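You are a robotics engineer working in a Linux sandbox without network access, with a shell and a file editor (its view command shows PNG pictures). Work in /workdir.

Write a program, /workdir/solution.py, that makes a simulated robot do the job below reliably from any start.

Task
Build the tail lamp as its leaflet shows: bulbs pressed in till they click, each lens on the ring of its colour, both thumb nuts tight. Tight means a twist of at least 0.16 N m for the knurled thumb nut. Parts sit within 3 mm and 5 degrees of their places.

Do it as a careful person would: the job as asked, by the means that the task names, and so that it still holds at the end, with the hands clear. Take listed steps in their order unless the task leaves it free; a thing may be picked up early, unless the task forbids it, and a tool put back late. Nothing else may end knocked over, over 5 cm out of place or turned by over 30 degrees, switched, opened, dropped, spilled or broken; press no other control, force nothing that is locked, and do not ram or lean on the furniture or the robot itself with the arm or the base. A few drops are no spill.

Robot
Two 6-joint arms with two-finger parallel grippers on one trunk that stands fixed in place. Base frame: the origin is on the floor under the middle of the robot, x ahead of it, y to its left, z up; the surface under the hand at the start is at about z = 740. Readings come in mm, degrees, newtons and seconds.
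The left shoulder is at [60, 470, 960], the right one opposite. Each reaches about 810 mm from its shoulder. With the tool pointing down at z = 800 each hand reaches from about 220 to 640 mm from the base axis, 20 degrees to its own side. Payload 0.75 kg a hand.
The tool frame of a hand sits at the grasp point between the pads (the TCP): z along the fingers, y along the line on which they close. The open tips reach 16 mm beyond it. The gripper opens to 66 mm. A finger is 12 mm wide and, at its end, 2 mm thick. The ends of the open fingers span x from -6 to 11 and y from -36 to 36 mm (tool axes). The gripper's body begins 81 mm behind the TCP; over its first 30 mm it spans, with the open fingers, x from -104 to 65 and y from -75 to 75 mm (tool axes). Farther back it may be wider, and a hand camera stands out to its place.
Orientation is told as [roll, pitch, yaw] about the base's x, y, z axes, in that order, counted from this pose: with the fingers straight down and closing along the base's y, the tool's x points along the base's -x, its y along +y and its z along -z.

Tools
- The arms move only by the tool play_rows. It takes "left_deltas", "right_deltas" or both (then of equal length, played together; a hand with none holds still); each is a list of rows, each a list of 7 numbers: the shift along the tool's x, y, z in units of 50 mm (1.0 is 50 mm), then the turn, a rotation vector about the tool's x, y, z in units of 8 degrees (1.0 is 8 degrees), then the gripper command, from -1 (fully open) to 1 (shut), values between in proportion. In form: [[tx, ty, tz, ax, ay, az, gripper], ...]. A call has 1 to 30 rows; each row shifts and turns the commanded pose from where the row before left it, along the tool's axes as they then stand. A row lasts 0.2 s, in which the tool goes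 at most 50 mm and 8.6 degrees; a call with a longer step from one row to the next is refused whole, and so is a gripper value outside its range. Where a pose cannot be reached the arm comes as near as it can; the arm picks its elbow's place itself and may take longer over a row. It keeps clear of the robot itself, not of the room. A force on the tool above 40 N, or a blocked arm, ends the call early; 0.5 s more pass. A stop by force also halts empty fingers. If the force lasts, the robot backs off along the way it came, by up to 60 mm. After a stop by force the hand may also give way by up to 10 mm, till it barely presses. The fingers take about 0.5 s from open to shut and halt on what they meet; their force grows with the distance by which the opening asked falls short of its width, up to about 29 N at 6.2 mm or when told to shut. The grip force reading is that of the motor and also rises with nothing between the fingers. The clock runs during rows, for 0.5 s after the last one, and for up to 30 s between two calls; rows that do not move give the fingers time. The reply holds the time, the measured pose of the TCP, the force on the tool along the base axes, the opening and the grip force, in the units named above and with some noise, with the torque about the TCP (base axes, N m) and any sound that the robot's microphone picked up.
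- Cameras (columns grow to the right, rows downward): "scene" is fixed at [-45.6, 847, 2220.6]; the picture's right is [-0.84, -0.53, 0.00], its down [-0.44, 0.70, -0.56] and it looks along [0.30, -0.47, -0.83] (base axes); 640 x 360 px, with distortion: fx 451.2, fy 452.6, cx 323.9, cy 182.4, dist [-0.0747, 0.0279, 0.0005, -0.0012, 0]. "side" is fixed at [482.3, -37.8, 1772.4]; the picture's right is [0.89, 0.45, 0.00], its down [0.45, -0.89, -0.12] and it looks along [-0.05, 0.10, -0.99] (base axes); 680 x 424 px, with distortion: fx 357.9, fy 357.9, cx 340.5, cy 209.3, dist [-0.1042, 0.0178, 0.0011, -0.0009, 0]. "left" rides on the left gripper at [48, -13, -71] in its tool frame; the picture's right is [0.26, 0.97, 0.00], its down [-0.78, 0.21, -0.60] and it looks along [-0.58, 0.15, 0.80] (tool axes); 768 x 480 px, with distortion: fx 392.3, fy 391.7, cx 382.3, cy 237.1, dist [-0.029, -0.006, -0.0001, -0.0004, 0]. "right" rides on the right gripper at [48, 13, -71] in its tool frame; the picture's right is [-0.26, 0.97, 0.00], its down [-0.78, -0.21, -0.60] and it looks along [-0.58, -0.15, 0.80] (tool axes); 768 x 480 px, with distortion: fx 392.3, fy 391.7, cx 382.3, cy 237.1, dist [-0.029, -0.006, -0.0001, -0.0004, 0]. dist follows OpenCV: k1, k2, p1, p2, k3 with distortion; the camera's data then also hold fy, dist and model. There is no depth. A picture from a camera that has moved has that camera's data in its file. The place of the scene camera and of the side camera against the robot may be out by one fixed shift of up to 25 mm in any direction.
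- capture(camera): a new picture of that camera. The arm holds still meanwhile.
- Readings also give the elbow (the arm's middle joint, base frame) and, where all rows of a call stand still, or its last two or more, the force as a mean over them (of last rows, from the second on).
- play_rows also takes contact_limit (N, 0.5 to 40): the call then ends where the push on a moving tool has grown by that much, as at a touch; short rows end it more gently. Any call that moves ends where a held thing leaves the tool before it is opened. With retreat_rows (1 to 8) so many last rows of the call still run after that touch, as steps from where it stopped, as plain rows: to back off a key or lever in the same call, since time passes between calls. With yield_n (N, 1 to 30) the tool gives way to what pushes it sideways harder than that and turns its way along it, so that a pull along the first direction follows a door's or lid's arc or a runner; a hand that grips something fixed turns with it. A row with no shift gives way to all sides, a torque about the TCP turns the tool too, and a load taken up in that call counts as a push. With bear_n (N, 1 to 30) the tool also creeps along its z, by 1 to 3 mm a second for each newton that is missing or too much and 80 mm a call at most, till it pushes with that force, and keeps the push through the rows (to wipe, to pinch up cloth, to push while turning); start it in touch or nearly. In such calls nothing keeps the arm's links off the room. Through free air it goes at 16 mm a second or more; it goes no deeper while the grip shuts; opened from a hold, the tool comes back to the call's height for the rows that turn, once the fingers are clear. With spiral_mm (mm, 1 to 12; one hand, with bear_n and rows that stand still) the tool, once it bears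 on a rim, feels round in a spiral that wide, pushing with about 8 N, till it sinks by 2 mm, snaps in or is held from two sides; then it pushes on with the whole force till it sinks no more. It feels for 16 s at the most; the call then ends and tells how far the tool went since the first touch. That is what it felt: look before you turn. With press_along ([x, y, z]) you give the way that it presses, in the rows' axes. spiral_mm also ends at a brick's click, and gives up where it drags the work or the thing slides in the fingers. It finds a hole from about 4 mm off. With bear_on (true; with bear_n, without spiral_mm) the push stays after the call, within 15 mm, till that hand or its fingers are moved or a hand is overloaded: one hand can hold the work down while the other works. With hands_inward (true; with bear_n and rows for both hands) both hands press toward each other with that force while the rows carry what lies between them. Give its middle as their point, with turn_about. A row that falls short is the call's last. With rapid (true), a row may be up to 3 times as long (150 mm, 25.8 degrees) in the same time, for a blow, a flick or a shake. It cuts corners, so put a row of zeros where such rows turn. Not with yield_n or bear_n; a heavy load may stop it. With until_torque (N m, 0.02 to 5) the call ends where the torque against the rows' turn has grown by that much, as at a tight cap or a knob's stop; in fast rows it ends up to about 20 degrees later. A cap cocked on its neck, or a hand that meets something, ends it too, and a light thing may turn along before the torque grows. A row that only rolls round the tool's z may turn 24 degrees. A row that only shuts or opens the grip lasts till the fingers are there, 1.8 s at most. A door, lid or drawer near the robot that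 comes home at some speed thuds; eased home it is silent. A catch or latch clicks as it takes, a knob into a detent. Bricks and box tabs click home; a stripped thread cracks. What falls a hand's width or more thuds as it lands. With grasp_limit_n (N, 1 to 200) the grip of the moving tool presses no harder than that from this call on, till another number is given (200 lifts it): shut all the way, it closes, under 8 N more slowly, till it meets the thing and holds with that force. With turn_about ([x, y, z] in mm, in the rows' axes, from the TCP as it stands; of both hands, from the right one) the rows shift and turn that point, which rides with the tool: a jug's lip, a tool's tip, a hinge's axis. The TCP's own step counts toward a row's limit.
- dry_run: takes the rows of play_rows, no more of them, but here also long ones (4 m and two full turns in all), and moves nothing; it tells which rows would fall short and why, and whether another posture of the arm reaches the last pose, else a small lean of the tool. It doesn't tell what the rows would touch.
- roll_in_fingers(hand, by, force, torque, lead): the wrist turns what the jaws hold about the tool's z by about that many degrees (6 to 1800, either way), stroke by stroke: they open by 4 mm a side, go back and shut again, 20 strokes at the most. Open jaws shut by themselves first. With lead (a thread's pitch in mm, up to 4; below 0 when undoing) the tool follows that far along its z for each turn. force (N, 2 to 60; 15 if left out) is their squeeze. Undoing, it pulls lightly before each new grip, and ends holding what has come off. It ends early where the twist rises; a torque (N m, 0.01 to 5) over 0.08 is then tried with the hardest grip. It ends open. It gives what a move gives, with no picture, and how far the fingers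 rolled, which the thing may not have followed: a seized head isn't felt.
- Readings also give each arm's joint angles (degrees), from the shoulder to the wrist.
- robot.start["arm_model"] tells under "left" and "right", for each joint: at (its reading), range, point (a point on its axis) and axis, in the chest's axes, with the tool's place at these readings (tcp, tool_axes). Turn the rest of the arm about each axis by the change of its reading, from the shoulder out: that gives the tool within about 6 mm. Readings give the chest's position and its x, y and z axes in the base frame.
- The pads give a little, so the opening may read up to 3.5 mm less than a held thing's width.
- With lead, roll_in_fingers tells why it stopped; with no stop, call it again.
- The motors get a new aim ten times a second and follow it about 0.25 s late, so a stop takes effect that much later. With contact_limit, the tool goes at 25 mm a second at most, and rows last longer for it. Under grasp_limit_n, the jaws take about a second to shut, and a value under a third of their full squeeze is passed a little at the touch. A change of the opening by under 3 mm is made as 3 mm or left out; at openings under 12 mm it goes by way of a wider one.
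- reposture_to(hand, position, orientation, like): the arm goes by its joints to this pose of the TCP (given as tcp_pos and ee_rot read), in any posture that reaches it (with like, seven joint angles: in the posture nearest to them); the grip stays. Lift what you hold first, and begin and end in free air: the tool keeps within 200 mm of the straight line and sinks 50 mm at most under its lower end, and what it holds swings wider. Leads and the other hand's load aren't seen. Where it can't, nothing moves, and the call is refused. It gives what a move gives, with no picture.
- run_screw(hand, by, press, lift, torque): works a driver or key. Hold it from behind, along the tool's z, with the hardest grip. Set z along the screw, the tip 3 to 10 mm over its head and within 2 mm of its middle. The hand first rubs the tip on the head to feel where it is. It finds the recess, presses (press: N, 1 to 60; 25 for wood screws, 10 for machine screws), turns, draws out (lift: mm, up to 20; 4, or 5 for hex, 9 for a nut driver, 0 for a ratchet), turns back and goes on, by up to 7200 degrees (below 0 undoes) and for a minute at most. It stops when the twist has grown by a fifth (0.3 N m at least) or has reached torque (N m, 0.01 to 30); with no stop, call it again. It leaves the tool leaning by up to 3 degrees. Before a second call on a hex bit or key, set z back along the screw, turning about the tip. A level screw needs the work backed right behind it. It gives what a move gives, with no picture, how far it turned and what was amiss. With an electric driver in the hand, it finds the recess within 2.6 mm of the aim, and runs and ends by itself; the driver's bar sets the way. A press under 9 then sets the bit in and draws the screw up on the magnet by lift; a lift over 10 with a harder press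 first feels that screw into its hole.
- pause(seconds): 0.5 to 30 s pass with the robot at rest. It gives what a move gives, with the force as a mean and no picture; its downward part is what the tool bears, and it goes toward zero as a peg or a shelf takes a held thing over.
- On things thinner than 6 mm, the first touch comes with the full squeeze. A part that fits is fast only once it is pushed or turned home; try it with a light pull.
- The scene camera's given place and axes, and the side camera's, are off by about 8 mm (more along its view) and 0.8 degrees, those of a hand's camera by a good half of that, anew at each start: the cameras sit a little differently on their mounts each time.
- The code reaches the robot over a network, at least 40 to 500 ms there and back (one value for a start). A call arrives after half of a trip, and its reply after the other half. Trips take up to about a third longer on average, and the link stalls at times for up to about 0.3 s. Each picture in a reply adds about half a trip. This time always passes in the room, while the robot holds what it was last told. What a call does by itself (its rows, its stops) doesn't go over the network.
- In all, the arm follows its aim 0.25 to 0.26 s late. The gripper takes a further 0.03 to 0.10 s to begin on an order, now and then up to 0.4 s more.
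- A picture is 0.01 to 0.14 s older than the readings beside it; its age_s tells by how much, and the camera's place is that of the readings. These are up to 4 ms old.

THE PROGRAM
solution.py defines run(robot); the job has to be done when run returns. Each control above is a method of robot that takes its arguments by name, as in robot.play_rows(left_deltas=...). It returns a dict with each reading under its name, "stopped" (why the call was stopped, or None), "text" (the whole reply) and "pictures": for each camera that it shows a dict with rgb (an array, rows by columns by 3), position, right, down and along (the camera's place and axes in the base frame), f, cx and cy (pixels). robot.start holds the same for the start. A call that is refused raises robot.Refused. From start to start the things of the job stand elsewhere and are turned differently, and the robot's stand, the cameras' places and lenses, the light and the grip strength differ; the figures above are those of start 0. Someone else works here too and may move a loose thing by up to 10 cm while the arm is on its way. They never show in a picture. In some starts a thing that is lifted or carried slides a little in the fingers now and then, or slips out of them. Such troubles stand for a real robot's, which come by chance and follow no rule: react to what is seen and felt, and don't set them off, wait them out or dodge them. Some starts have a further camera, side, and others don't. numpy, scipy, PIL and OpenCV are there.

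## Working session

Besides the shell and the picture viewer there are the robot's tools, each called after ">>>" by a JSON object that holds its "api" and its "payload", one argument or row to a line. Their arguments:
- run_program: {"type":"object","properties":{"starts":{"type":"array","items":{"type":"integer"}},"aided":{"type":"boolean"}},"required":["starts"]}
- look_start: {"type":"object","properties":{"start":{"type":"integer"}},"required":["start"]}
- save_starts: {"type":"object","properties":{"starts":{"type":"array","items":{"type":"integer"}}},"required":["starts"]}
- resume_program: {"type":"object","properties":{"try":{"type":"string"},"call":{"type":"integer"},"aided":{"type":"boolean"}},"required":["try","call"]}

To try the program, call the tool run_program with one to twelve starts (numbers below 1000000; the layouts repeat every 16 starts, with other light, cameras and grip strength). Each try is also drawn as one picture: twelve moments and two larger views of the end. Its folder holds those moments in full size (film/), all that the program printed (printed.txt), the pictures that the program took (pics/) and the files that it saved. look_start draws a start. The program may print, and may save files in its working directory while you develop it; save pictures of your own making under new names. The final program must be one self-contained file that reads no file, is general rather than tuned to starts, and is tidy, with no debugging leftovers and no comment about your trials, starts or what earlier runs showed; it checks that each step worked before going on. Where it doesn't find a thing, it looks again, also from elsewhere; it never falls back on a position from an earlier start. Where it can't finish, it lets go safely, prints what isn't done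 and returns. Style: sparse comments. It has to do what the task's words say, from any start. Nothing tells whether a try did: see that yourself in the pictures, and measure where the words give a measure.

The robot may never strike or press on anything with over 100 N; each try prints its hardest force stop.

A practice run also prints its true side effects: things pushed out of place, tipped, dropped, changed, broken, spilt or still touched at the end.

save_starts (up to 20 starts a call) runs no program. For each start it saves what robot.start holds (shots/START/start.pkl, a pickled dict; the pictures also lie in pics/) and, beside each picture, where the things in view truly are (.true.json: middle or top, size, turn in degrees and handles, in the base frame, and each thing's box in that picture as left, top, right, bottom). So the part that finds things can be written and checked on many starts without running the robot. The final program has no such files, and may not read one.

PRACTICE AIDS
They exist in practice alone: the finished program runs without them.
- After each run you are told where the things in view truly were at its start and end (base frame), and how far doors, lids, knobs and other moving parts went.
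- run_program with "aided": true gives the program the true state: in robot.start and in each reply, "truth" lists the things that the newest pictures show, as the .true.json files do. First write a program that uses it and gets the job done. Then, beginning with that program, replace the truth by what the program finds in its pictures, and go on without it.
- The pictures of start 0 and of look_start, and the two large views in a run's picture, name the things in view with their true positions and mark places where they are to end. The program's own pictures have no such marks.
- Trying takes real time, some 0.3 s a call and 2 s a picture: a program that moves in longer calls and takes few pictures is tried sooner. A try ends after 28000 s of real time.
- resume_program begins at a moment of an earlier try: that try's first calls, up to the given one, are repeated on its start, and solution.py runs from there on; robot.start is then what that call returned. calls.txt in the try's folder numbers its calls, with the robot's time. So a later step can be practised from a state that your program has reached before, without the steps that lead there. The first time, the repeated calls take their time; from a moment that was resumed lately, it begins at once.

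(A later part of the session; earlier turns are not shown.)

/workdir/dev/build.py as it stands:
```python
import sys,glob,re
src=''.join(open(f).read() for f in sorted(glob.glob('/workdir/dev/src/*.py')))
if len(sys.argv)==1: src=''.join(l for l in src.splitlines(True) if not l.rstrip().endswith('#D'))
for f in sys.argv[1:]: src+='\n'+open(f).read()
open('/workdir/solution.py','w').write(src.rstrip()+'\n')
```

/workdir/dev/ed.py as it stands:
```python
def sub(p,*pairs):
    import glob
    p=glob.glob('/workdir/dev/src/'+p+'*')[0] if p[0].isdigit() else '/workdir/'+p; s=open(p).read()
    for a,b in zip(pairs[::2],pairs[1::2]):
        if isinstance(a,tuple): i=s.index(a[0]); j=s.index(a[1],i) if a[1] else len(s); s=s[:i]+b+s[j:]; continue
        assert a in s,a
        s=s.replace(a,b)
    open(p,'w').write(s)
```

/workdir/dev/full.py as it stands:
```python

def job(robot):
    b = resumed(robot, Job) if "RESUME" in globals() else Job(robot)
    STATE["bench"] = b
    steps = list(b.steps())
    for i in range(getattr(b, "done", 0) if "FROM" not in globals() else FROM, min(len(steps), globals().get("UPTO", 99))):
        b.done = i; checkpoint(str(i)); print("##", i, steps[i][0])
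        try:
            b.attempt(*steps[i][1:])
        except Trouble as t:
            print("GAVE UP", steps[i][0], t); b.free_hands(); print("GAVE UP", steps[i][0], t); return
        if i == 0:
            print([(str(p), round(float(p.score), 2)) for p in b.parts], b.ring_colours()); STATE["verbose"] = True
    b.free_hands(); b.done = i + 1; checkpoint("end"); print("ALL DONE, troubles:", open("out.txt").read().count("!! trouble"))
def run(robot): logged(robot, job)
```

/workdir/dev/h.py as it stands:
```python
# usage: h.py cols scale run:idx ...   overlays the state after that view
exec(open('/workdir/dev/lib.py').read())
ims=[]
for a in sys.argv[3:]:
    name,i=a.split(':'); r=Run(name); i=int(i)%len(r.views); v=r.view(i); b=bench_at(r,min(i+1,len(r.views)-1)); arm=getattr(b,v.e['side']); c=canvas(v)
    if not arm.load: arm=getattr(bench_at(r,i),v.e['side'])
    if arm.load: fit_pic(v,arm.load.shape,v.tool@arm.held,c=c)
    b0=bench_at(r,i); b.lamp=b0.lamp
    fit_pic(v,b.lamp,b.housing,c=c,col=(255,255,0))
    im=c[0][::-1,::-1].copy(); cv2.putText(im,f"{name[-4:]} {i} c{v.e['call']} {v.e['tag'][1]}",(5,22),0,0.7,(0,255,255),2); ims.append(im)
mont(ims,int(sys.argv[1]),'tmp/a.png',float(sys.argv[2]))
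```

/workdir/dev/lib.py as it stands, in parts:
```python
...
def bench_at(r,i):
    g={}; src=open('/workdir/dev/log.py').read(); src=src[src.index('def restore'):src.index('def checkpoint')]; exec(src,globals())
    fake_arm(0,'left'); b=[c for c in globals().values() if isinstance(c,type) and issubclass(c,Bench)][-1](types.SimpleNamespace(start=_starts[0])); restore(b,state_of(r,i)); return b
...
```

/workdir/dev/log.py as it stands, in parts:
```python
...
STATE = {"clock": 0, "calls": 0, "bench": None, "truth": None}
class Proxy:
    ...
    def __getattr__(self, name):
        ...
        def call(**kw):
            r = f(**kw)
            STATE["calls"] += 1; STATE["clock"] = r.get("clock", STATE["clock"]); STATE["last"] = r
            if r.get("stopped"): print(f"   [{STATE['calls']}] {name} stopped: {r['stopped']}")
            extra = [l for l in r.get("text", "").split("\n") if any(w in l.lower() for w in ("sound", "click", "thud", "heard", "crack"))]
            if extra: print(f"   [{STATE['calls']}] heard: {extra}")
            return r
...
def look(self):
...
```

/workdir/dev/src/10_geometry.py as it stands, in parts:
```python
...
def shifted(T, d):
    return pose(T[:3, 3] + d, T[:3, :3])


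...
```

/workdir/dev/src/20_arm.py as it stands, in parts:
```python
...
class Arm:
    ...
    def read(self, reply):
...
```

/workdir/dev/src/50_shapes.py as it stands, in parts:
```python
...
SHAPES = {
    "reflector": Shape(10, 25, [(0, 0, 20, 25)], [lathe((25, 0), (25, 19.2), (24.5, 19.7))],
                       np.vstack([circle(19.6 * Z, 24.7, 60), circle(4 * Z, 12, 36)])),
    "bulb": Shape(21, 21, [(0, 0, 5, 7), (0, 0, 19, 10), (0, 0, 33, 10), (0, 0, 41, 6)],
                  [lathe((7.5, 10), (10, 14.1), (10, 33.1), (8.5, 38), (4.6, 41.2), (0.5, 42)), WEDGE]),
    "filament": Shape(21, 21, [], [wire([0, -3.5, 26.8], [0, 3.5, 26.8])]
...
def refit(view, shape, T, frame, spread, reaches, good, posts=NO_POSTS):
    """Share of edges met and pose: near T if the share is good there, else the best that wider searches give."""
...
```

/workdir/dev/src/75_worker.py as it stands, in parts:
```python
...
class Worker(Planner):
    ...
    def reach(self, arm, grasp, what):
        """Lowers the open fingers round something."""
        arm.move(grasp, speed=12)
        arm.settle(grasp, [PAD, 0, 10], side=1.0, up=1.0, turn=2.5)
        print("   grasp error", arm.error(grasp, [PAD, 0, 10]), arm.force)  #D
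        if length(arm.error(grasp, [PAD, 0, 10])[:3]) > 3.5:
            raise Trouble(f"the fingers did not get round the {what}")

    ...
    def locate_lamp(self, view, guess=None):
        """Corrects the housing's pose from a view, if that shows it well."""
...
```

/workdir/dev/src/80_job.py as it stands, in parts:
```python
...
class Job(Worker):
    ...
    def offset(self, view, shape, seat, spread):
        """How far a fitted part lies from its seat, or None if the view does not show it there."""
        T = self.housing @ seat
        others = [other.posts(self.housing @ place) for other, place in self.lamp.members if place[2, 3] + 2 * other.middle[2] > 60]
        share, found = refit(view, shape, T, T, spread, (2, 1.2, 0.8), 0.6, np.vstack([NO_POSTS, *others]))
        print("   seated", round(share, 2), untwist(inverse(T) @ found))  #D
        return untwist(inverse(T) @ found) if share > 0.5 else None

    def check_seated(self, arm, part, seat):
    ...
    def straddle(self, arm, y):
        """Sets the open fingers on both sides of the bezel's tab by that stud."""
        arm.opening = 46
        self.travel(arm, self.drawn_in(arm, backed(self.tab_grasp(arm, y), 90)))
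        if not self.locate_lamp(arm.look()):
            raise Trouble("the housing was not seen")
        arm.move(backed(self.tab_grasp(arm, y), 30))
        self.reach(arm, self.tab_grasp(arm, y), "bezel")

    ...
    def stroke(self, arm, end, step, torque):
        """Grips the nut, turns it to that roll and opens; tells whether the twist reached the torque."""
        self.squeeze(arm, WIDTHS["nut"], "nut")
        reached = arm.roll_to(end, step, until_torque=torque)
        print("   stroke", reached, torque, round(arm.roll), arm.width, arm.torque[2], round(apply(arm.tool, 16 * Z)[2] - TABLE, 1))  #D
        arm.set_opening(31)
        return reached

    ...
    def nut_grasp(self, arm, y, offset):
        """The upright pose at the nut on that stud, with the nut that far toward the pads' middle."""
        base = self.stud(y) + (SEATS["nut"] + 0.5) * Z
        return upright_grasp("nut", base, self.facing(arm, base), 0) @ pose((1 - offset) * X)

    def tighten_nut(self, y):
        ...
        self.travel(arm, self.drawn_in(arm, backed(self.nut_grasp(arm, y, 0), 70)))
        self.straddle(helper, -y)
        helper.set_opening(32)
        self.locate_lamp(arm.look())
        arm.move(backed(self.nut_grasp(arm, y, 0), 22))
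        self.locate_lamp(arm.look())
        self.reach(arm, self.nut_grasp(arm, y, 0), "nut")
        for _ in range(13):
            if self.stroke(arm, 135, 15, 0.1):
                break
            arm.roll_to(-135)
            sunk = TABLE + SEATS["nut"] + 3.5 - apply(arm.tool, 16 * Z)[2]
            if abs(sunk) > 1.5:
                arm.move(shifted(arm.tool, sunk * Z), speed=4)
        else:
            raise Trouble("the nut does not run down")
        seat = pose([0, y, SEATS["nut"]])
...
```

```bash
cd /workdir && cat > dev/o.sh <<'E'
#!/bin/bash
# usage: o.sh run from-step to-step  (compact log)
awk -v a="$2" -v b="${3:-$2}" '/^## /{s=$2} s>=a+0 && s<=b+0' /workdir/runs/$1/out.txt | grep -v "^== \|^   width\|^  view" | sed -E 's/ +/ /g; s/\[ /[/g; s/ \]/]/g; s/([0-9]\.[0-9])[0-9]+/\1/g' | cut -c1-${W:-110}
E
chmod +x dev/o.sh; sed -i 's/s\/(\[0-9\]\\.\[0-9\])\[0-9\]+\/\\1\/g/s\/refit \\[[^]]*\\] \/\/g/' dev/o.sh; cat dev/o.sh | tail -1; dev/o.sh 021_start10 10 14
```

```text
awk -v a="$2" -v b="${3:-$2}" '/^## /{s=$2} s>=a+0 && s<=b+0' /workdir/runs/$1/out.txt | grep -v "^== \|^   width\|^  view" | sed -E 's/ +/ /g; s/\[ /[/g; s/ \]/]/g; s/refit \[[^]]*\] //g' | cut -c1-${W:-110}
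## 10 bezel
 plan 5.6 left 10.000000000649868
 spot bezel None 0.94 0.94 [0.25 0.47 -0.04]
 spot bezel None 0.84 0.84 [0.02 0.21 0.14]
 grasp error [0.14 -0.1 -0.2 0.09 -0.15 -0.13] [-2.7 2. -0.8]
 in hand 0.92 [-0.28 0.99 0.86 0.25 0.35 0.1]
 lamp 0.78 [-0.38 0.18 -0.17 0.02 -0.03 1.09]
 in hand 0.95 [0. 0.36 -0.04 0.18 0.12 0.04]
 lamp 0.78 [0.04 -0.21 -0.11 -0. 0. -0.01]
 entry [-0.19 -0.52 -0.56 0.17 0.04 0.01] [1.4 -0.6 -1.8]
 down [0.67 -0.01 14.93 -0.09 -0.23 0.01] [-0.5 1.2 2.7]
 down [0.91 0.19 9.77 -0.01 -0.23 0.09] [-0.3 2. 0.2]
 down [0.31 0.07 3.55 0.08 0.16 0.3] [-1.5 1.5 0.]
 down [0.76 -0.33 1.88 -0.22 0.08 0.29] [-3.3 4. 6.]
 in hand 0.9 [0.07 0.52 -0.8 0.73 -0.12 0.02]
 ends [20.97 19.11]
 lamp 0.73 [-0.03 -1.47 0.05 0.01 -0. -0.41]
 seated 0.9 [0.18 0.03 0.66 0.22 -0.28 0.]
## 11 starting the left nut
 plans [(-99.0, 0.99), (6.0, 0.97)]
 spot nut None 0.95 0.95 [-0.01 -0.09 -0.]
 spot nut None 0.83 0.86 [0.2 0.19 -0.]
 grasp error [0.16 0.33 -0.65 -0.25 -0.44 -0.14] [0.8 -0.8 -1.1]
 in hand 0.88 [1.02 -0.24 -0.45 -1.52 -2.69 0.02]
 lamp 0.81 [0.54 -0.45 0.21 0.01 -0. 0.3]
 in hand 0.92 [0.11 0.1 0.03 -0.06 -0.24 0.]
 lamp 0.56 [0.94 0.16 -1.56 -0.02 -0.15 0.58]
 entry [-0.22 -0.11 -0.44 -0.02 0.12 -0.07] [0.3 -0.1 0.7]
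 stroke False 0.15 150 21.5 0.03 35.3
 stroke False 0.15 30 21.5 0.0 31.8
 lamp 0.75 [-2.96 -1.43 -1.58 -0.26 0.15 -0.73]
 seated 0.95 [-0.66 0.49 0.04 -0.5 -0.55 -0.]
## 12 tightening the left nut
 lamp 0.69 [1.21 1.84 -0.58 -0.01 -0.02 0.88]
 grasp error [-0.63 -0.35 -0.77 -0.37 -0.03 0.24] [1. -0.2 -0.3]
 lamp 0.74 [1.02 -0.7 -0.09 -0.01 -0.01 0.17]
 lamp 0.67 [1.05 0.05 0.06 -0.01 -0. 0.4]
 grasp error [-0.13 -0.36 0.54 0.1 0.22 -0.12] [0.5 0.7 0.9]
 stroke False 0.1 135 21.5 0.0 28.7
 stroke False 0.1 135 21.5 0.01 29.3
 stroke False 0.1 135 21.5 -0.02 30.1
 stroke False 0.1 135 21.5 -0.02 30.5
 stroke False 0.1 135 21.5 0.02 30.5
 stroke False 0.1 135 21.5 0.05 30.8
 stroke False 0.1 135 21.5 0.05 31.7
 [567] play_rows stopped: stopped in row 15 (left hand): the torque grew by the amount asked; the commanded po
 stroke True 0.1 60 21.5 -0.13 31.6
 lamp 0.72 [0.59 2.37 -3.99 1.1 -0.2 0.55]
 grasp error [-0.35 0.49 -0.03 0.01 -0.2 -0.5] [1.1 0.6 -1.4]
 stroke False 0.2 22 21.5 0.25 30.0
 lamp 0.67 [-0.22 1.56 -2.24 0.24 0.18 -0.78]
 grasp error [0.67 0.19 0.7 0.24 -0.39 -0.54] [-2.1 0.6 -0.3]
 [583] play_rows stopped: stopped in row 3 (left hand): the torque grew by the amount asked; the commanded pos
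 stroke True 0.2 3 22.0 -0.19 30.3
 lamp 0.69 [-0.32 0.59 -2.36 0.2 0.42 -0.47]
 grasp error [0.32 0.07 -0.26 -0.06 -0.17 -2.13] [-1.7 1.1 -0.7]
 stroke False 0.3 22 21.8 0.15 30.3
 lamp 0.67 [1.6 0.88 -1.29 -0.03 -0.12 -0.89]
 grasp error [-0.28 -0.55 0.1 -0.13 -0.06 -0.9] [2.8 -1.8 -1.9]
 [597] play_rows stopped: stopped in row 4 (left hand): the torque grew by the amount asked; the commanded pos
 stroke True 0.3 3 21.8 -0.12 30.1
 lamp 0.7 [-0.21 1.29 -1.44 0.05 -0.05 -0.34]
 grasp error [-0.45 0.6 1.54 0.32 0.04 -0.12] [1. -1.5 -0.3]
 [611] play_rows stopped: stopped in row 4 (left hand): the torque grew by the amount asked; the commanded pos
 stroke True 0.3 7 21.8 -0.05 28.4
 lamp 0.7 [0.26 0.98 -0.33 -0.02 -0.01 0.13]
 seated 0.89 [-0.04 0.06 -0.21 -0. -0.01 -0.]
## 13 starting the right nut
 plans [(5.8, 0.99)]
 spot nut None 0.94 0.94 [0.29 0.37 -0.]
 spot nut None 0.78 0.78 [-0.15 -0.22 0.]
 grasp error [-0.66 -0.15 -0.71 0.23 -0.18 -0.16] [-1.1 -0.9 -1.1]
 in hand 0.95 [1.16 1.54 -1.37 2.67 -1.47 -0.01]
 lamp 0.82 [-1.27 0. -0.29 0.01 -0.01 -1.06]
 in hand 0.94 [0.1 0.22 -0.1 1.32 -0.69 -0.01]
 lamp 0.71 [0.67 0.13 -0.2 0. -0. -0.22]
 entry [-0.74 -0.52 -1.19 0.09 0.16 -0.01] [-0.64 -0.75 -1.06]
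 stroke False 0.15 150 21.5 0.03 35.5
 stroke False 0.15 30 21.5 0.03 32.6
 lamp 0.78 [0.58 -2.64 -0.3 -0.03 0.02 -0.42]
 seated 0.95 [-0.18 -0. 0.54 0.43 -0.57 0.]
## 14 tightening the right nut
 lamp 0.76 [-1.52 -0.31 -0.06 -0.03 -0.07 0.97]
 grasp error [0.19 -0.18 0.75 -0.05 0.19 -0.34] [-2.8 0.9 1.5]
 lamp 0.78 [0.98 0.93 -0.37 0.02 -0.02 -0.68]
 lamp 0.68 [1.24 -0.16 -0.21 0.02 -0.02 -0.61]
 grasp error [-0.21 0.5 0.42 0.06 -0.12 -0.09] [-0.7 -0.3 0.6]
 stroke False 0.1 135 21.5 0.04 28.7
 stroke False 0.1 135 21.5 0.06 28.5
 stroke False 0.1 135 21.5 0.03 31.5
 stroke False 0.1 135 21.5 0.03 31.2
 stroke False 0.1 135 21.5 0.04 29.6
 stroke False 0.1 135 21.5 0.02 28.6
 stroke False 0.1 135 21.5 0.06 31.5
 [699] play_rows stopped: stopped in row 6 (right hand): the torque grew by the amount asked; the commanded po
 stroke True 0.1 -70 21.5 -0.11 31.1
 lamp 0.68 [-2.14 -3.04 -1.39 -0.08 -0.03 0.03]
 grasp error [-0.21 -0.38 0.13 0.01 -0.22 -1.26] [-0.4 1. -0.5]
 stroke False 0.2 19 21.8 0.13 29.9
 lamp 0.66 [-0.19 0.57 -1.38 0.05 -0.02 -0.11]
 grasp error [0.58 0.62 0.59 0.35 -0.28 -0.58] [-2.1 -1.8 -0.1]
 stroke False 0.2 20 21.5 0.12 31.0
 lamp 0.69 [0.51 2.09 0.02 0.66 -0.39 -0.13]
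 grasp error [0.14 0.39 0.02 -0.01 0.1 -0.05] [1.2 0.7 1.6]
 [720] play_rows stopped: stopped in row 5 (right hand): the torque grew by the amount asked; the commanded po
 stroke True 0.2 8 21.8 -0.06 29.6
 lamp 0.75 [-0.14 -0.31 -1.39 0.05 -0.01 -0.06]
 grasp error [0.25 -0.05 0.12 0.07 -0.13 -0.54] [-2.6 -2.9 -0.5]
 stroke False 0.3 21 21.5 0.3 30.1
 lamp 0.68 [-0.52 1.05 -1.37 0.14 0.05 -0.68]
 grasp error [-0.08 0.68 0.53 0.05 -0.26 0.1] [-2.4 -2.1 -0.6]
 stroke False 0.3 21 21.5 0.16 29.4
 lamp 0.72 [-0.21 0.37 -1.28 0.04 -0.02 0.01]
 grasp error [-0.03 -0.89 0.64 -0.08 0.03 -0.26] [4. 3.1 -1.5]
 [742] play_rows stopped: stopped in row 4 (right hand): the torque grew by the amount asked; the commanded po
 stroke True 0.3 6 22.0 -0.12 29.3
 lamp 0.78 [-1.38 -0.45 -0.45 -0.01 -0.06 -1.08]
 seated 0.92 [-0.06 -0.01 -0.52 0. -0.01 0.]
ALL DONE, troubles: 0
```

```bash
cd /workdir && grep -n "view" runs/021_start10/out.txt | sed -n '12,20p' | tr '\n' ';'; python dev/h.py 2 0.5 021_start10:13 021_start10:14 021_start10:15 021_start10:28
```

```text
39:  view 9 c510 l look_at_load insert;47:  view 10 c523 l check_seated start_nut;50:== checkpoint 12 call 523 view 11 clock 925.5;52:  view 11 c526 r straddle tighten_nut;55:  view 12 c533 l tighten_nut attempt;57:  view 13 c535 l tighten_nut attempt;77:  view 14 c570 l heave <genexpr>;82:  view 15 c579 l heave <genexpr>;88:  view 16 c586 l heave tighten_nut;
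```

View /workdir/tmp/a.png

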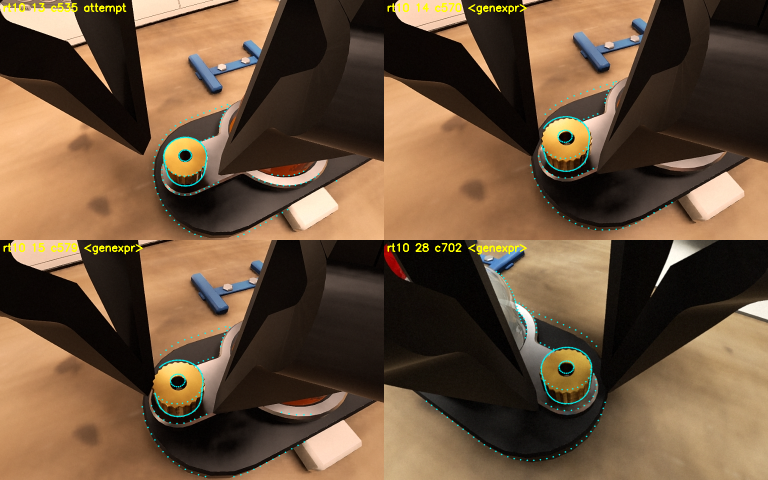

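```bash
cd /workdir && python - <<'E'
exec(open('dev/ed.py').read())
sub('80','''            self.locate_lamp(arm.look())
            self.reach(arm, self.nut_grasp(arm, y, 2.5), "nut")''','''            T = self.housing @ seat
            share, found = refit(arm.look(), SHAPES["nut"], T, T, [3, 3, 0.3, 0.1, 0.1, 0.01], (2, 1.2, 0.8, 0.5), 0.75)
            print("   nut", round(share, 2), (found - T)[:3, 3])  #D
            if share > 0.55:
                self.housing = shifted(self.housing, (found - T)[:3, 3] * [1, 1, 0])
            self.reach(arm, self.nut_grasp(arm, y, 2.5), "nut")''',
'self.stroke(arm, 135, 15, 0.1)','self.stroke(arm, 135, 20, 0.1)')
sub('dev/log.py','''print(f"   [{STATE['calls']}] {name} stopped: {r['stopped']}")''','''print(f"   [{STATE['calls']}] {name} stopped: {r['stopped']}") if "torque grew" not in r["stopped"] else 0''')
E
python dev/build.py dev/log.py dev/full.py; python -c "import solution"
```

```text
(no output)
```

>>> {"api": "run_program", "payload": {
  "starts": [32,38,44,34,35,39]
}}

```text
start 32: the program ran to its end; ended at 1117 s after 653 calls; force stops 0; side effects: tl bezel is still touched; picture: runs/022_start32/film.png
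truly, at the start (base frame, mm): tail lamp housing middle [496.0, 61.0, 757.0], turned -92.0 degrees; lamp reflector middle [423.0, 276.0, 750.0], turned 88.0 degrees; orange lens middle [574.0, -297.0, 765.0], turned 123.0 degrees; lamp reflector middle [515.0, 296.0, 750.0], turned -14.0 degrees; red lens middle [330.0, -144.0, 765.0], turned 9.0 degrees; lamp reflector middle [603.0, 305.0, 750.0], turned 42.0 degrees; white lens middle [427.0, -238.0, 765.0], turned 146.0 degrees; chrome bezel middle [612.0, 57.0, 752.0], turned -92.0 degrees; wedge bulb middle [444.0, 404.0, 750.0], turned 142.0 degrees; wedge bulb middle [524.0, 369.0, 750.0], turned -45.0 degrees; wedge bulb middle [321.0, 137.0, 750.0], turned 105.0 degrees; knurled thumb nut middle [401.0, -114.0, 747.0], turned -56.0 degrees; knurled thumb nut middle [411.0, 27.0, 747.0], turned 27.0 degrees
truly, at the end (base frame, mm): tail lamp housing middle [407.0, 24.0, 757.0], turned -109.0 degrees; lamp reflector middle [414.0, 21.0, 766.0], turned 27.0 degrees; orange lens middle [438.0, 91.0, 781.0], turned 134.0 degrees; lamp reflector middle [437.0, 90.0, 766.0], turned -31.0 degrees; red lens middle [345.0, 19.0, 774.0], turned 85.0 degrees; lamp reflector middle [391.0, -47.0, 766.0], turned -65.0 degrees; white lens middle [392.0, -47.0, 781.0], turned 100.0 degrees; chrome bezel middle [582.0, 58.0, 774.0], turned -99.0 degrees; wedge bulb middle [390.0, -47.0, 779.0], turned 70.0 degrees; wedge bulb middle [437.0, 89.0, 779.0], turned -110.0 degrees; wedge bulb middle [414.0, 21.0, 779.0], turned -109.0 degrees; knurled thumb nut middle [391.0, -136.0, 747.0], turned -4.0 degrees; knurled thumb nut middle [352.0, 30.0, 747.0], turned 8.0 degrees; tail lamp leaflet middle [800.0, 147.0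, 873.0], turned -98.0 degrees; dirty filter middle [492.0, -454.0, 762.0], turned -89.0 degrees; wing nut middle [455.0, -628.0, 873.0], turned -92.0 degrees
truly, parts that move: blue kit box left side turns from 90 (shut) to 0 (open) degrees: 0 at the start, 0 to 0 on the way, 0 at the end; blue kit box left lid wing turns from 90 (shut) to 0 (open) degrees: 0 at the start, 0 to 0 on the way, 0 at the end
    raise Trouble(f"the {self.side} arm did not get there")
<run_path>.Trouble: the left arm did not get there
calls 653 pictures 123 clock 1116.6 real 1438 cpu 66

start 38: the program ran to its end; ended at 1620 s after 969 calls; force stops 0; side effects: tl bezel is still touched; picture: runs/022_start38/film.png
truly, at the start (base frame, mm): tail lamp housing middle [491.0, 126.0, 757.0], turned -90.0 degrees; lamp reflector middle [334.0, 346.0, 750.0], turned 29.0 degrees; orange lens middle [375.0, -33.0, 765.0], turned 125.0 degrees; lamp reflector middle [508.0, 431.0, 750.0], turned 17.0 degrees; red lens middle [386.0, -174.0, 765.0], turned -84.0 degrees; lamp reflector middle [433.0, 343.0, 750.0], turned -104.0 degrees; white lens middle [485.0, -144.0, 765.0], turned 88.0 degrees; chrome bezel middle [612.0, 114.0, 752.0], turned -86.0 degrees; wedge bulb middle [555.0, 334.0, 750.0], turned -81.0 degrees; wedge bulb middle [413.0, 432.0, 750.0], turned 92.0 degrees; wedge bulb middle [324.0, 271.0, 750.0], turned -84.0 degrees; knurled thumb nut middle [491.0, 358.0, 747.0], turned 92.0 degrees; knurled thumb nut middle [440.0, -249.0, 747.0], turned -106.0 degrees
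truly, at the end (base frame, mm): tail lamp housing middle [515.0, 168.0, 757.0], turned -143.0 degrees; lamp reflector middle [519.0, 162.0, 766.0], turned -60.0 degrees; orange lens middle [583.0, 200.0, 788.0], turned 105.0 degrees; lamp reflector middle [461.0, 119.0, 766.0], turned -72.0 degrees; red lens middle [676.0, 110.0, 768.0], turned -104.0 degrees; lamp reflector middle [578.0, 204.0, 772.0], turned -178.0 degrees; white lens middle [529.0, 17.0, 765.0], turned 45.0 degrees; chrome bezel middle [531.0, 152.0, 794.0], turned -137.0 degrees; wedge bulb middle [577.0, 205.0, 779.0], turned -142.0 degrees; wedge bulb middle [461.0, 120.0, 779.0], turned -146.0 degrees; wedge bulb middle [519.0, 163.0, 779.0], turned -143.0 degrees; knurled thumb nut middle [491.0, 358.0, 747.0], turned 92.0 degrees; knurled thumb nut middle [440.0, -249.0, 747.0], turned -106.0 degrees; tail lamp leaflet middle [799.0, 248.0, 873.0], turned -93.0 degrees; wing nut middle [529.0, -583.0, 873.0], turned -86.0 degrees; dirty filter middle [547.0, -406.0, 762.0], turned -83.0 degrees
    raise Trouble(f"the {self.side} arm did not get there")
<run_path>.Trouble: the left arm did not get there
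calls 969 pictures 169 clock 1619.4 real 2222 cpu 119

start 44: the program ran to its end; ended at 1190 s after 825 calls; force stops 0; side effects: none; picture: runs/022_start44/film.png
truly, at the start (base frame, mm): tail lamp housing middle [465.0, -107.0, 757.0], turned -93.0 degrees; lamp reflector middle [517.0, 136.0, 750.0], turned 4.0 degrees; orange lens middle [403.0, -363.0, 765.0], turned 166.0 degrees; lamp reflector middle [426.0, 219.0, 750.0], turned 151.0 degrees; red lens middle [351.0, -216.0, 765.0], turned -160.0 degrees; lamp reflector middle [592.0, 81.0, 750.0], turned 173.0 degrees; white lens middle [533.0, -432.0, 765.0], turned 74.0 degrees; chrome bezel middle [587.0, -114.0, 752.0], turned -93.0 degrees; wedge bulb middle [506.0, 210.0, 750.0], turned 158.0 degrees; wedge bulb middle [318.0, 192.0, 750.0], turned -114.0 degrees; wedge bulb middle [391.0, 89.0, 750.0], turned 142.0 degrees; knurled thumb nut middle [305.0, -376.0, 747.0], turned 157.0 degrees; knurled thumb nut middle [480.0, -341.0, 747.0], turned 38.0 degrees; kit box leaflet middle [696.0, -491.0, 873.0], turned 87.0 degrees; dirty filter middle [456.0, -622.0, 762.0], turned -90.0 degrees; tail lamp leaflet middle [761.0, 7.0, 873.0], turned -98.0 degrees
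truly, at the end (base frame, mm): tail lamp housing middle [530.0, -33.0, 757.0], turned -142.0 degrees; lamp reflector middle [592.0, 6.0, 766.0], turned 20.0 degrees; orange lens middle [590.0, 6.0, 781.0], turned -58.0 degrees; lamp reflector middle [478.0, -83.0, 766.0], turned 144.0 degrees; red lens middle [305.0, 3.0, 765.0], turned -124.0 degrees; lamp reflector middle [535.0, -39.0, 766.0], turned 148.0 degrees; white lens middle [333.0, -73.0, 782.0], turned 71.0 degrees; chrome bezel middle [547.0, -111.0, 758.0], turned -78.0 degrees; wedge bulb middle [478.0, -82.0, 779.0], turned 38.0 degrees; wedge bulb middle [591.0, 6.0, 779.0], turned 39.0 degrees; wedge bulb middle [535.0, -38.0, 779.0], turned 39.0 degrees; knurled thumb nut middle [305.0, -376.0, 747.0], turned 157.0 degrees; knurled thumb nut middle [480.0, -341.0, 747.0], turned 38.0 degrees; dirty filter middle [456.0, -622.0, 762.0], turned -90.0 degrees; wing nut middle [416.0, -795.0, 873.0], turned -93.0 degrees
truly, parts that move: blue kit box left back ear turns from 90 (shut) to 0 (open) degrees: 0 at the start, 0 to 0 on the way, 0 at the end; blue kit box left lid wing turns from 90 (shut) to 0 (open) degrees: 0 at the start, 0 to 0 on the way, 0 at the end
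GAVE UP bezel the housing was not found
GAVE UP bezel the housing was not found
calls 825 pictures 141 clock 1190.0 real 1835 cpu 112

start 34: the program ran to its end; ended at 953 s after 611 calls; force stops 0; side effects: none; picture: runs/022_start34/film.png
truly, at the start (base frame, mm): tail lamp housing middle [407.0, 1.0, 757.0], turned -94.0 degrees; lamp reflector middle [317.0, 224.0, 750.0], turned 40.0 degrees; orange lens middle [408.0, -372.0, 765.0], turned 90.0 degrees; lamp reflector middle [478.0, 229.0, 750.0], turned -36.0 degrees; red lens middle [292.0, -206.0, 765.0], turned -159.0 degrees; lamp reflector middle [403.0, 315.0, 750.0], turned -94.0 degrees; white lens middle [309.0, -351.0, 765.0], turned -32.0 degrees; chrome bezel middle [530.0, -23.0, 752.0], turned -95.0 degrees; wedge bulb middle [466.0, 319.0, 750.0], turned -58.0 degrees; wedge bulb middle [268.0, -61.0, 750.0], turned -149.0 degrees; wedge bulb middle [247.0, 15.0, 750.0], turned -94.0 degrees; knurled thumb nut middle [468.0, -229.0, 747.0], turned -116.0 degrees; knurled thumb nut middle [221.0, -336.0, 747.0], turned 146.0 degrees; tail lamp leaflet middle [698.0, 119.0, 873.0], turned -96.0 degrees; kit box leaflet middle [627.0, -403.0, 873.0], turned 85.0 degrees; dirty filter middle [383.0, -527.0, 762.0], turned -92.0 degrees
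truly, at the end (base frame, mm): 
truly, parts that move: blue kit box left lid wing turns from 90 (shut) to 0 (open) degrees: 0 at the start, 0 to 0 on the way, 0 at the end
   down [ 1.21 -0.42 -1.89 -0.14 -0.27  0.15] [-1.8  1.3  3.1]
GAVE UP bezel the bezel does not sit well in the fingers
calls 611 pictures 123 clock 952.6 real 1317 cpu 84

start 35: the program ran to its end; ended at 1265 s after 864 calls; force stops 0; side effects: none; picture: runs/022_start35/film.png
truly, at the start (base frame, mm): tail lamp housing middle [450.0, 29.0, 757.0], turned -100.0 degrees; lamp reflector middle [396.0, 257.0, 750.0], turned -116.0 degrees; orange lens middle [319.0, -369.0, 765.0], turned -96.0 degrees; lamp reflector middle [422.0, 342.0, 750.0], turned 99.0 degrees; red lens middle [481.0, -259.0, 765.0], turned -86.0 degrees; lamp reflector middle [616.0, 298.0, 750.0], turned 154.0 degrees; white lens middle [386.0, -281.0, 765.0], turned -172.0 degrees; chrome bezel middle [571.0, 1.0, 752.0], turned -96.0 degrees; wedge bulb middle [612.0, 193.0, 750.0], turned -82.0 degrees; wedge bulb middle [343.0, -21.0, 750.0], turned -142.0 degrees; wedge bulb middle [276.0, -224.0, 750.0], turned 4.0 degrees; knurled thumb nut middle [518.0, -178.0, 747.0], turned -157.0 degrees; knurled thumb nut middle [289.0, -135.0, 747.0], turned 113.0 degrees; kit box leaflet middle [664.0, -380.0, 873.0], turned 84.0 degrees; dirty filter middle [420.0, -501.0, 762.0], turned -93.0 degrees
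truly, at the end (base frame, mm): tail lamp housing middle [432.0, 39.0, 757.0], turned -91.0 degrees; orange lens middle [441.0, 110.0, 781.0], turned -162.0 degrees; lamp reflector middle [439.0, 39.0, 766.0], turned 51.0 degrees; red lens middle [439.0, 39.0, 781.0], turned -104.0 degrees; lamp reflector middle [438.0, -33.0, 766.0], turned 107.0 degrees; white lens middle [438.0, -33.0, 781.0], turned -145.0 degrees; chrome bezel middle [439.0, 39.0, 763.0], turned -91.0 degrees; wedge bulb middle [438.0, -33.0, 779.0], turned -91.0 degrees; wedge bulb middle [439.0, 39.0, 779.0], turned -91.0 degrees; wedge bulb middle [440.0, 111.0, 779.0], turned -91.0 degrees; knurled thumb nut middle [438.0, -97.0, 774.0], turned 62.0 degrees; knurled thumb nut middle [441.0, 175.0, 774.0], turned 0.0 degrees; dirty filter middle [420.0, -501.0, 762.0], turned -93.0 degrees; wing nut middle [372.0, -672.0, 873.0], turned -96.0 degrees; air cleaner lid middle [366.0, -732.0, 866.0], turned -96.0 degrees; kit box leaflet middle [664.0, -380.0, 873.0], turned 84.0 degrees
truly, parts that move: blue kit box left back ear turns from 90 (shut) to 0 (open) degrees: 0 at the start, 0 to 0 on the way, 0 at the end; blue kit box left lid wing turns from 90 (shut) to 0 (open) degrees: 0 at the start, 0 to 0 on the way, 0 at the end
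== checkpoint end call 864 view 147 clock 1265.1
ALL DONE, troubles: 1
calls 864 pictures 147 clock 1265.1 real 2082 cpu 70

start 39: the program ran to its end; ended at 1313 s after 683 calls; force stops 0; side effects: none; picture: runs/022_start39/film.png
truly, at the start (base frame, mm): tail lamp housing middle [415.0, 25.0, 757.0], turned -82.0 degrees; lamp reflector middle [274.0, 45.0, 750.0], turned -147.0 degrees; orange lens middle [326.0, -245.0, 765.0], turned 41.0 degrees; lamp reflector middle [228.0, 348.0, 750.0], turned 176.0 degrees; red lens middle [295.0, -131.0, 765.0], turned -148.0 degrees; lamp reflector middle [364.0, 309.0, 750.0], turned 174.0 degrees; white lens middle [508.0, -210.0, 765.0], turned 158.0 degrees; chrome bezel middle [513.0, 150.0, 752.0], turned -84.0 degrees; wedge bulb middle [438.0, 347.0, 750.0], turned 141.0 degrees; wedge bulb middle [313.0, -51.0, 750.0], turned -134.0 degrees; wedge bulb middle [378.0, 218.0, 750.0], turned -40.0 degrees; knurled thumb nut middle [372.0, 386.0, 747.0], turned 78.0 degrees; knurled thumb nut middle [254.0, -58.0, 747.0], turned -116.0 degrees; dirty filter middle [469.0, -373.0, 762.0], turned -81.0 degrees; kit box leaflet middle [683.0, -204.0, 873.0], turned 96.0 degrees
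truly, at the end (base frame, mm): tail lamp housing middle [403.0, 24.0, 757.0], turned -96.0 degrees; lamp reflector middle [410.0, 23.0, 766.0], turned -155.0 degrees; orange lens middle [418.0, 95.0, 781.0], turned -18.0 degrees; lamp reflector middle [403.0, -49.0, 766.0], turned -127.0 degrees; red lens middle [409.0, 23.0, 781.0], turned 150.0 degrees; lamp reflector middle [418.0, 95.0, 766.0], turned 150.0 degrees; white lens middle [403.0, -48.0, 781.0], turned 158.0 degrees; chrome bezel middle [410.0, 23.0, 763.0], turned -96.0 degrees; wedge bulb middle [402.0, -49.0, 779.0], turned 83.0 degrees; wedge bulb middle [418.0, 94.0, 779.0], turned -96.0 degrees; wedge bulb middle [410.0, 23.0, 779.0], turned 84.0 degrees; knurled thumb nut middle [425.0, 158.0, 774.0], turned -69.0 degrees; knurled thumb nut middle [395.0, -112.0, 774.0], turned 121.0 degrees; wing nut middle [458.0, -550.0, 873.0], turned -84.0 degrees; dirty filter middle [469.0, -373.0, 762.0], turned -81.0 degrees; air cleaner lid middle [464.0, -610.0, 866.0], turned -84.0 degrees
truly, parts that move: blue kit box left back ear turns from 90 (shut) to 0 (open) degrees: 0 at the start, 0 to 0 on the way, 0 at the end; blue kit box left lid wing turns from 90 (shut) to 0 (open) degrees: 0 at the start, 0 to 0 on the way, 0 at the end; blue kit box left side turns from 90 (shut) to 0 (open) degrees: 0 at the start, 0 to 0 on the way, 0 at the end
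== checkpoint end call 683 view 128 clock 1312.7
ALL DONE, troubles: 1
calls 683 pictures 128 clock 1312.7 real 1717 cpu 61
```

```bash
cd /workdir; for s in 32 38 44 34 35 39; do echo "=== $s"; awk '/^## /{s=$0} /^!!|heard|stopped/{print s": "$0}' runs/022_start$s/out.txt | grep -v snap | cut -c1-150; done; dev/o.sh 022_start32 10 | head -40
```

```text
=== 32
## 1 left reflector: !! trouble: the reflector is not where it was
## 10 bezel: !! trouble: the bezel did not go in
## 10 bezel: !! trouble: the left arm did not get there
## 10 bezel: !! trouble: the left arm did not get there
## 10 bezel: !! trouble: the left arm did not get there
## 10 bezel: !! trouble: the left arm did not get there
=== 38
## 9 right lens: !! trouble: the white lens did not go in
## 10 bezel: !! trouble: the bezel did not go in
## 10 bezel: !! trouble: the housing was not seen
## 10 bezel: !! trouble: the bezel did not go in
## 10 bezel: !! trouble: the bezel did not go in
## 10 bezel: !! trouble: the left arm did not get there
=== 44
## 10 bezel: !! trouble: the bezel did not go in
## 10 bezel: !! trouble: the bezel did not go in
## 10 bezel: !! trouble: the right arm did not get there
## 10 bezel: !! trouble: the housing was not found
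## 10 bezel: !! trouble: the housing was not found
=== 34
## 10 bezel: !! trouble: the bezel did not go in
## 10 bezel: !! trouble: the right arm did not get there
## 10 bezel: !! trouble: the bezel is not where it was
## 10 bezel: !! trouble: the bezel is not where it was
## 10 bezel: !! trouble: the bezel does not sit well in the fingers
=== 35
## 12 tightening the left nut: !! trouble: the nut was not gripped
=== 39
## 14 tightening the right nut: !! trouble: the nut was not gripped
## 10 bezel
 plan -1.0797326332589647 left 35.00000000016366
 spot bezel None 0.83 0.83 [0.02 -0.19 -0.4]
 spot bezel None 0.81 0.81 [0.28 -0.8 0.24]
 grasp error [-0.56 0.15 -0.39 0.03 -0.01 0.12] [-5.7 2. 1.4]
 in hand 0.66 [0.59 -1.17 7.06 -3.15 -0.53 0.2]
 lamp 0.72 [-35.86 -7.98 1.74 -0.27 -0.24 6.58]
 in hand 0.98 [6.23 8.99 -44.68 23.57 -0.01 2.33]
 lamp 0.61 [-31.27 -14.42 -1.14 -0.26 -0.14 -1.19]
 entry [-2.36 -3.52 1.31 -0.25 -0.28 -0.5] [2.3 0.9 0.7]
 down [1.87 1.22 13.89 -0.21 -0.17 0.03] [0.1 3.2 8.5]
 down [3.2 0.53 14.12 -0.46 -0.8 0.07] [-1.8 5.5 13.6]
 in hand 1.0 [1.93 0.27 -7.98 1.72 1.04 0.91]
 lamp 0.59 [-0.13 -5.28 -0.51 0.02 -0.03 -1.06]
 entry [-2.7 -0.69 -1.51 -0. -0.04 -0.31] [5.7 -1.2 0.9]
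 down [2.34 0.26 18.06 -0.28 -0.64 0.06] [3.7 -1.8 4.2]
 in hand 0.99 [0.99 0.28 -2.23 0.61 -1.74 0.28]
 lamp 0.64 [1.13 1.91 -0.08 0.01 -0.02 1.07]
 entry [-1.24 -0.49 -0.73 -0.15 -0.08 -0.11] [6.9 -3. -1.2]
 down [-0.52 0.17 15.51 -0.32 0.12 0.1] [4.5 -1.3 1.5]
 down [-0.58 -0.57 10.42 0.12 -0.5 -0.48] [1.4 0.7 1.1]
 down [0.79 -0.72 7.28 -0.06 -0.34 0.] [3. 0. 4.4]
 down [1.48 -0.78 5.76 -0.05 -0.46 -0.02] [0.6 -0.4 6.3]
 in hand 1.0 [0.25 -0.06 1.16 -0.34 -1.14 0.02]
 lamp 0.63 [4.74 -1.59 -0.26 0.09 0.12 2.08]
 entry [-0.18 -0.35 -0.82 0.04 0.15 0.1] [3.2 -2.2 -1.5]
 down [0.33 0.29 15.48 -0.16 0.11 0.11] [1.1 -1.4 2.1]
 down [0.2 0.18 11.67 -0.06 0.18 0.04] [-0.7 -1. 3.2]
 down [0.69 -0.23 10.24 -0.27 -0.52 -0.21] [-0.3 1. 4.4]
 in hand 0.97 [-0.06 -0.09 1.16 -0.37 -0.26 -0.04]
 lamp 0.65 [-2.58 -9.5 -1.69 -0.29 0.2 0.14]
 entry [-2.42 -2.25 -0.33 0.12 -0.11 -0.32] [3.9 4.2 0.1]
 down [2.63 1.36 16.43 -0.23 -0.4 0.21] [1.9 5.4 4.2]
 down [3.05 1.22 14.11 -0.32 -0.37 0.35] [2.5 6. 4.]
 down [3.24 1.14 12.18 -0.33 -0.31 0.38] [2. 5.9 4.2]
 down [3.57 0.89 11.55 -0.3 -0.43 0.45] [2.3 5.3 5.]
 in hand 0.9 [0.1 0.08 -1.36 0.49 -0.95 -0.02]
 lamp 0.62 [1.23 -5.59 -1.12 0.07 0.11 0.53]
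 entry [-2.14 -0.97 -1.17 -0.04 0.13 -0.24] [8.7 2.1 -0.9]
 down [2.13 1.14 16.46 -0.15 -0.06 0.51] [5.5 2.3 6.]
```

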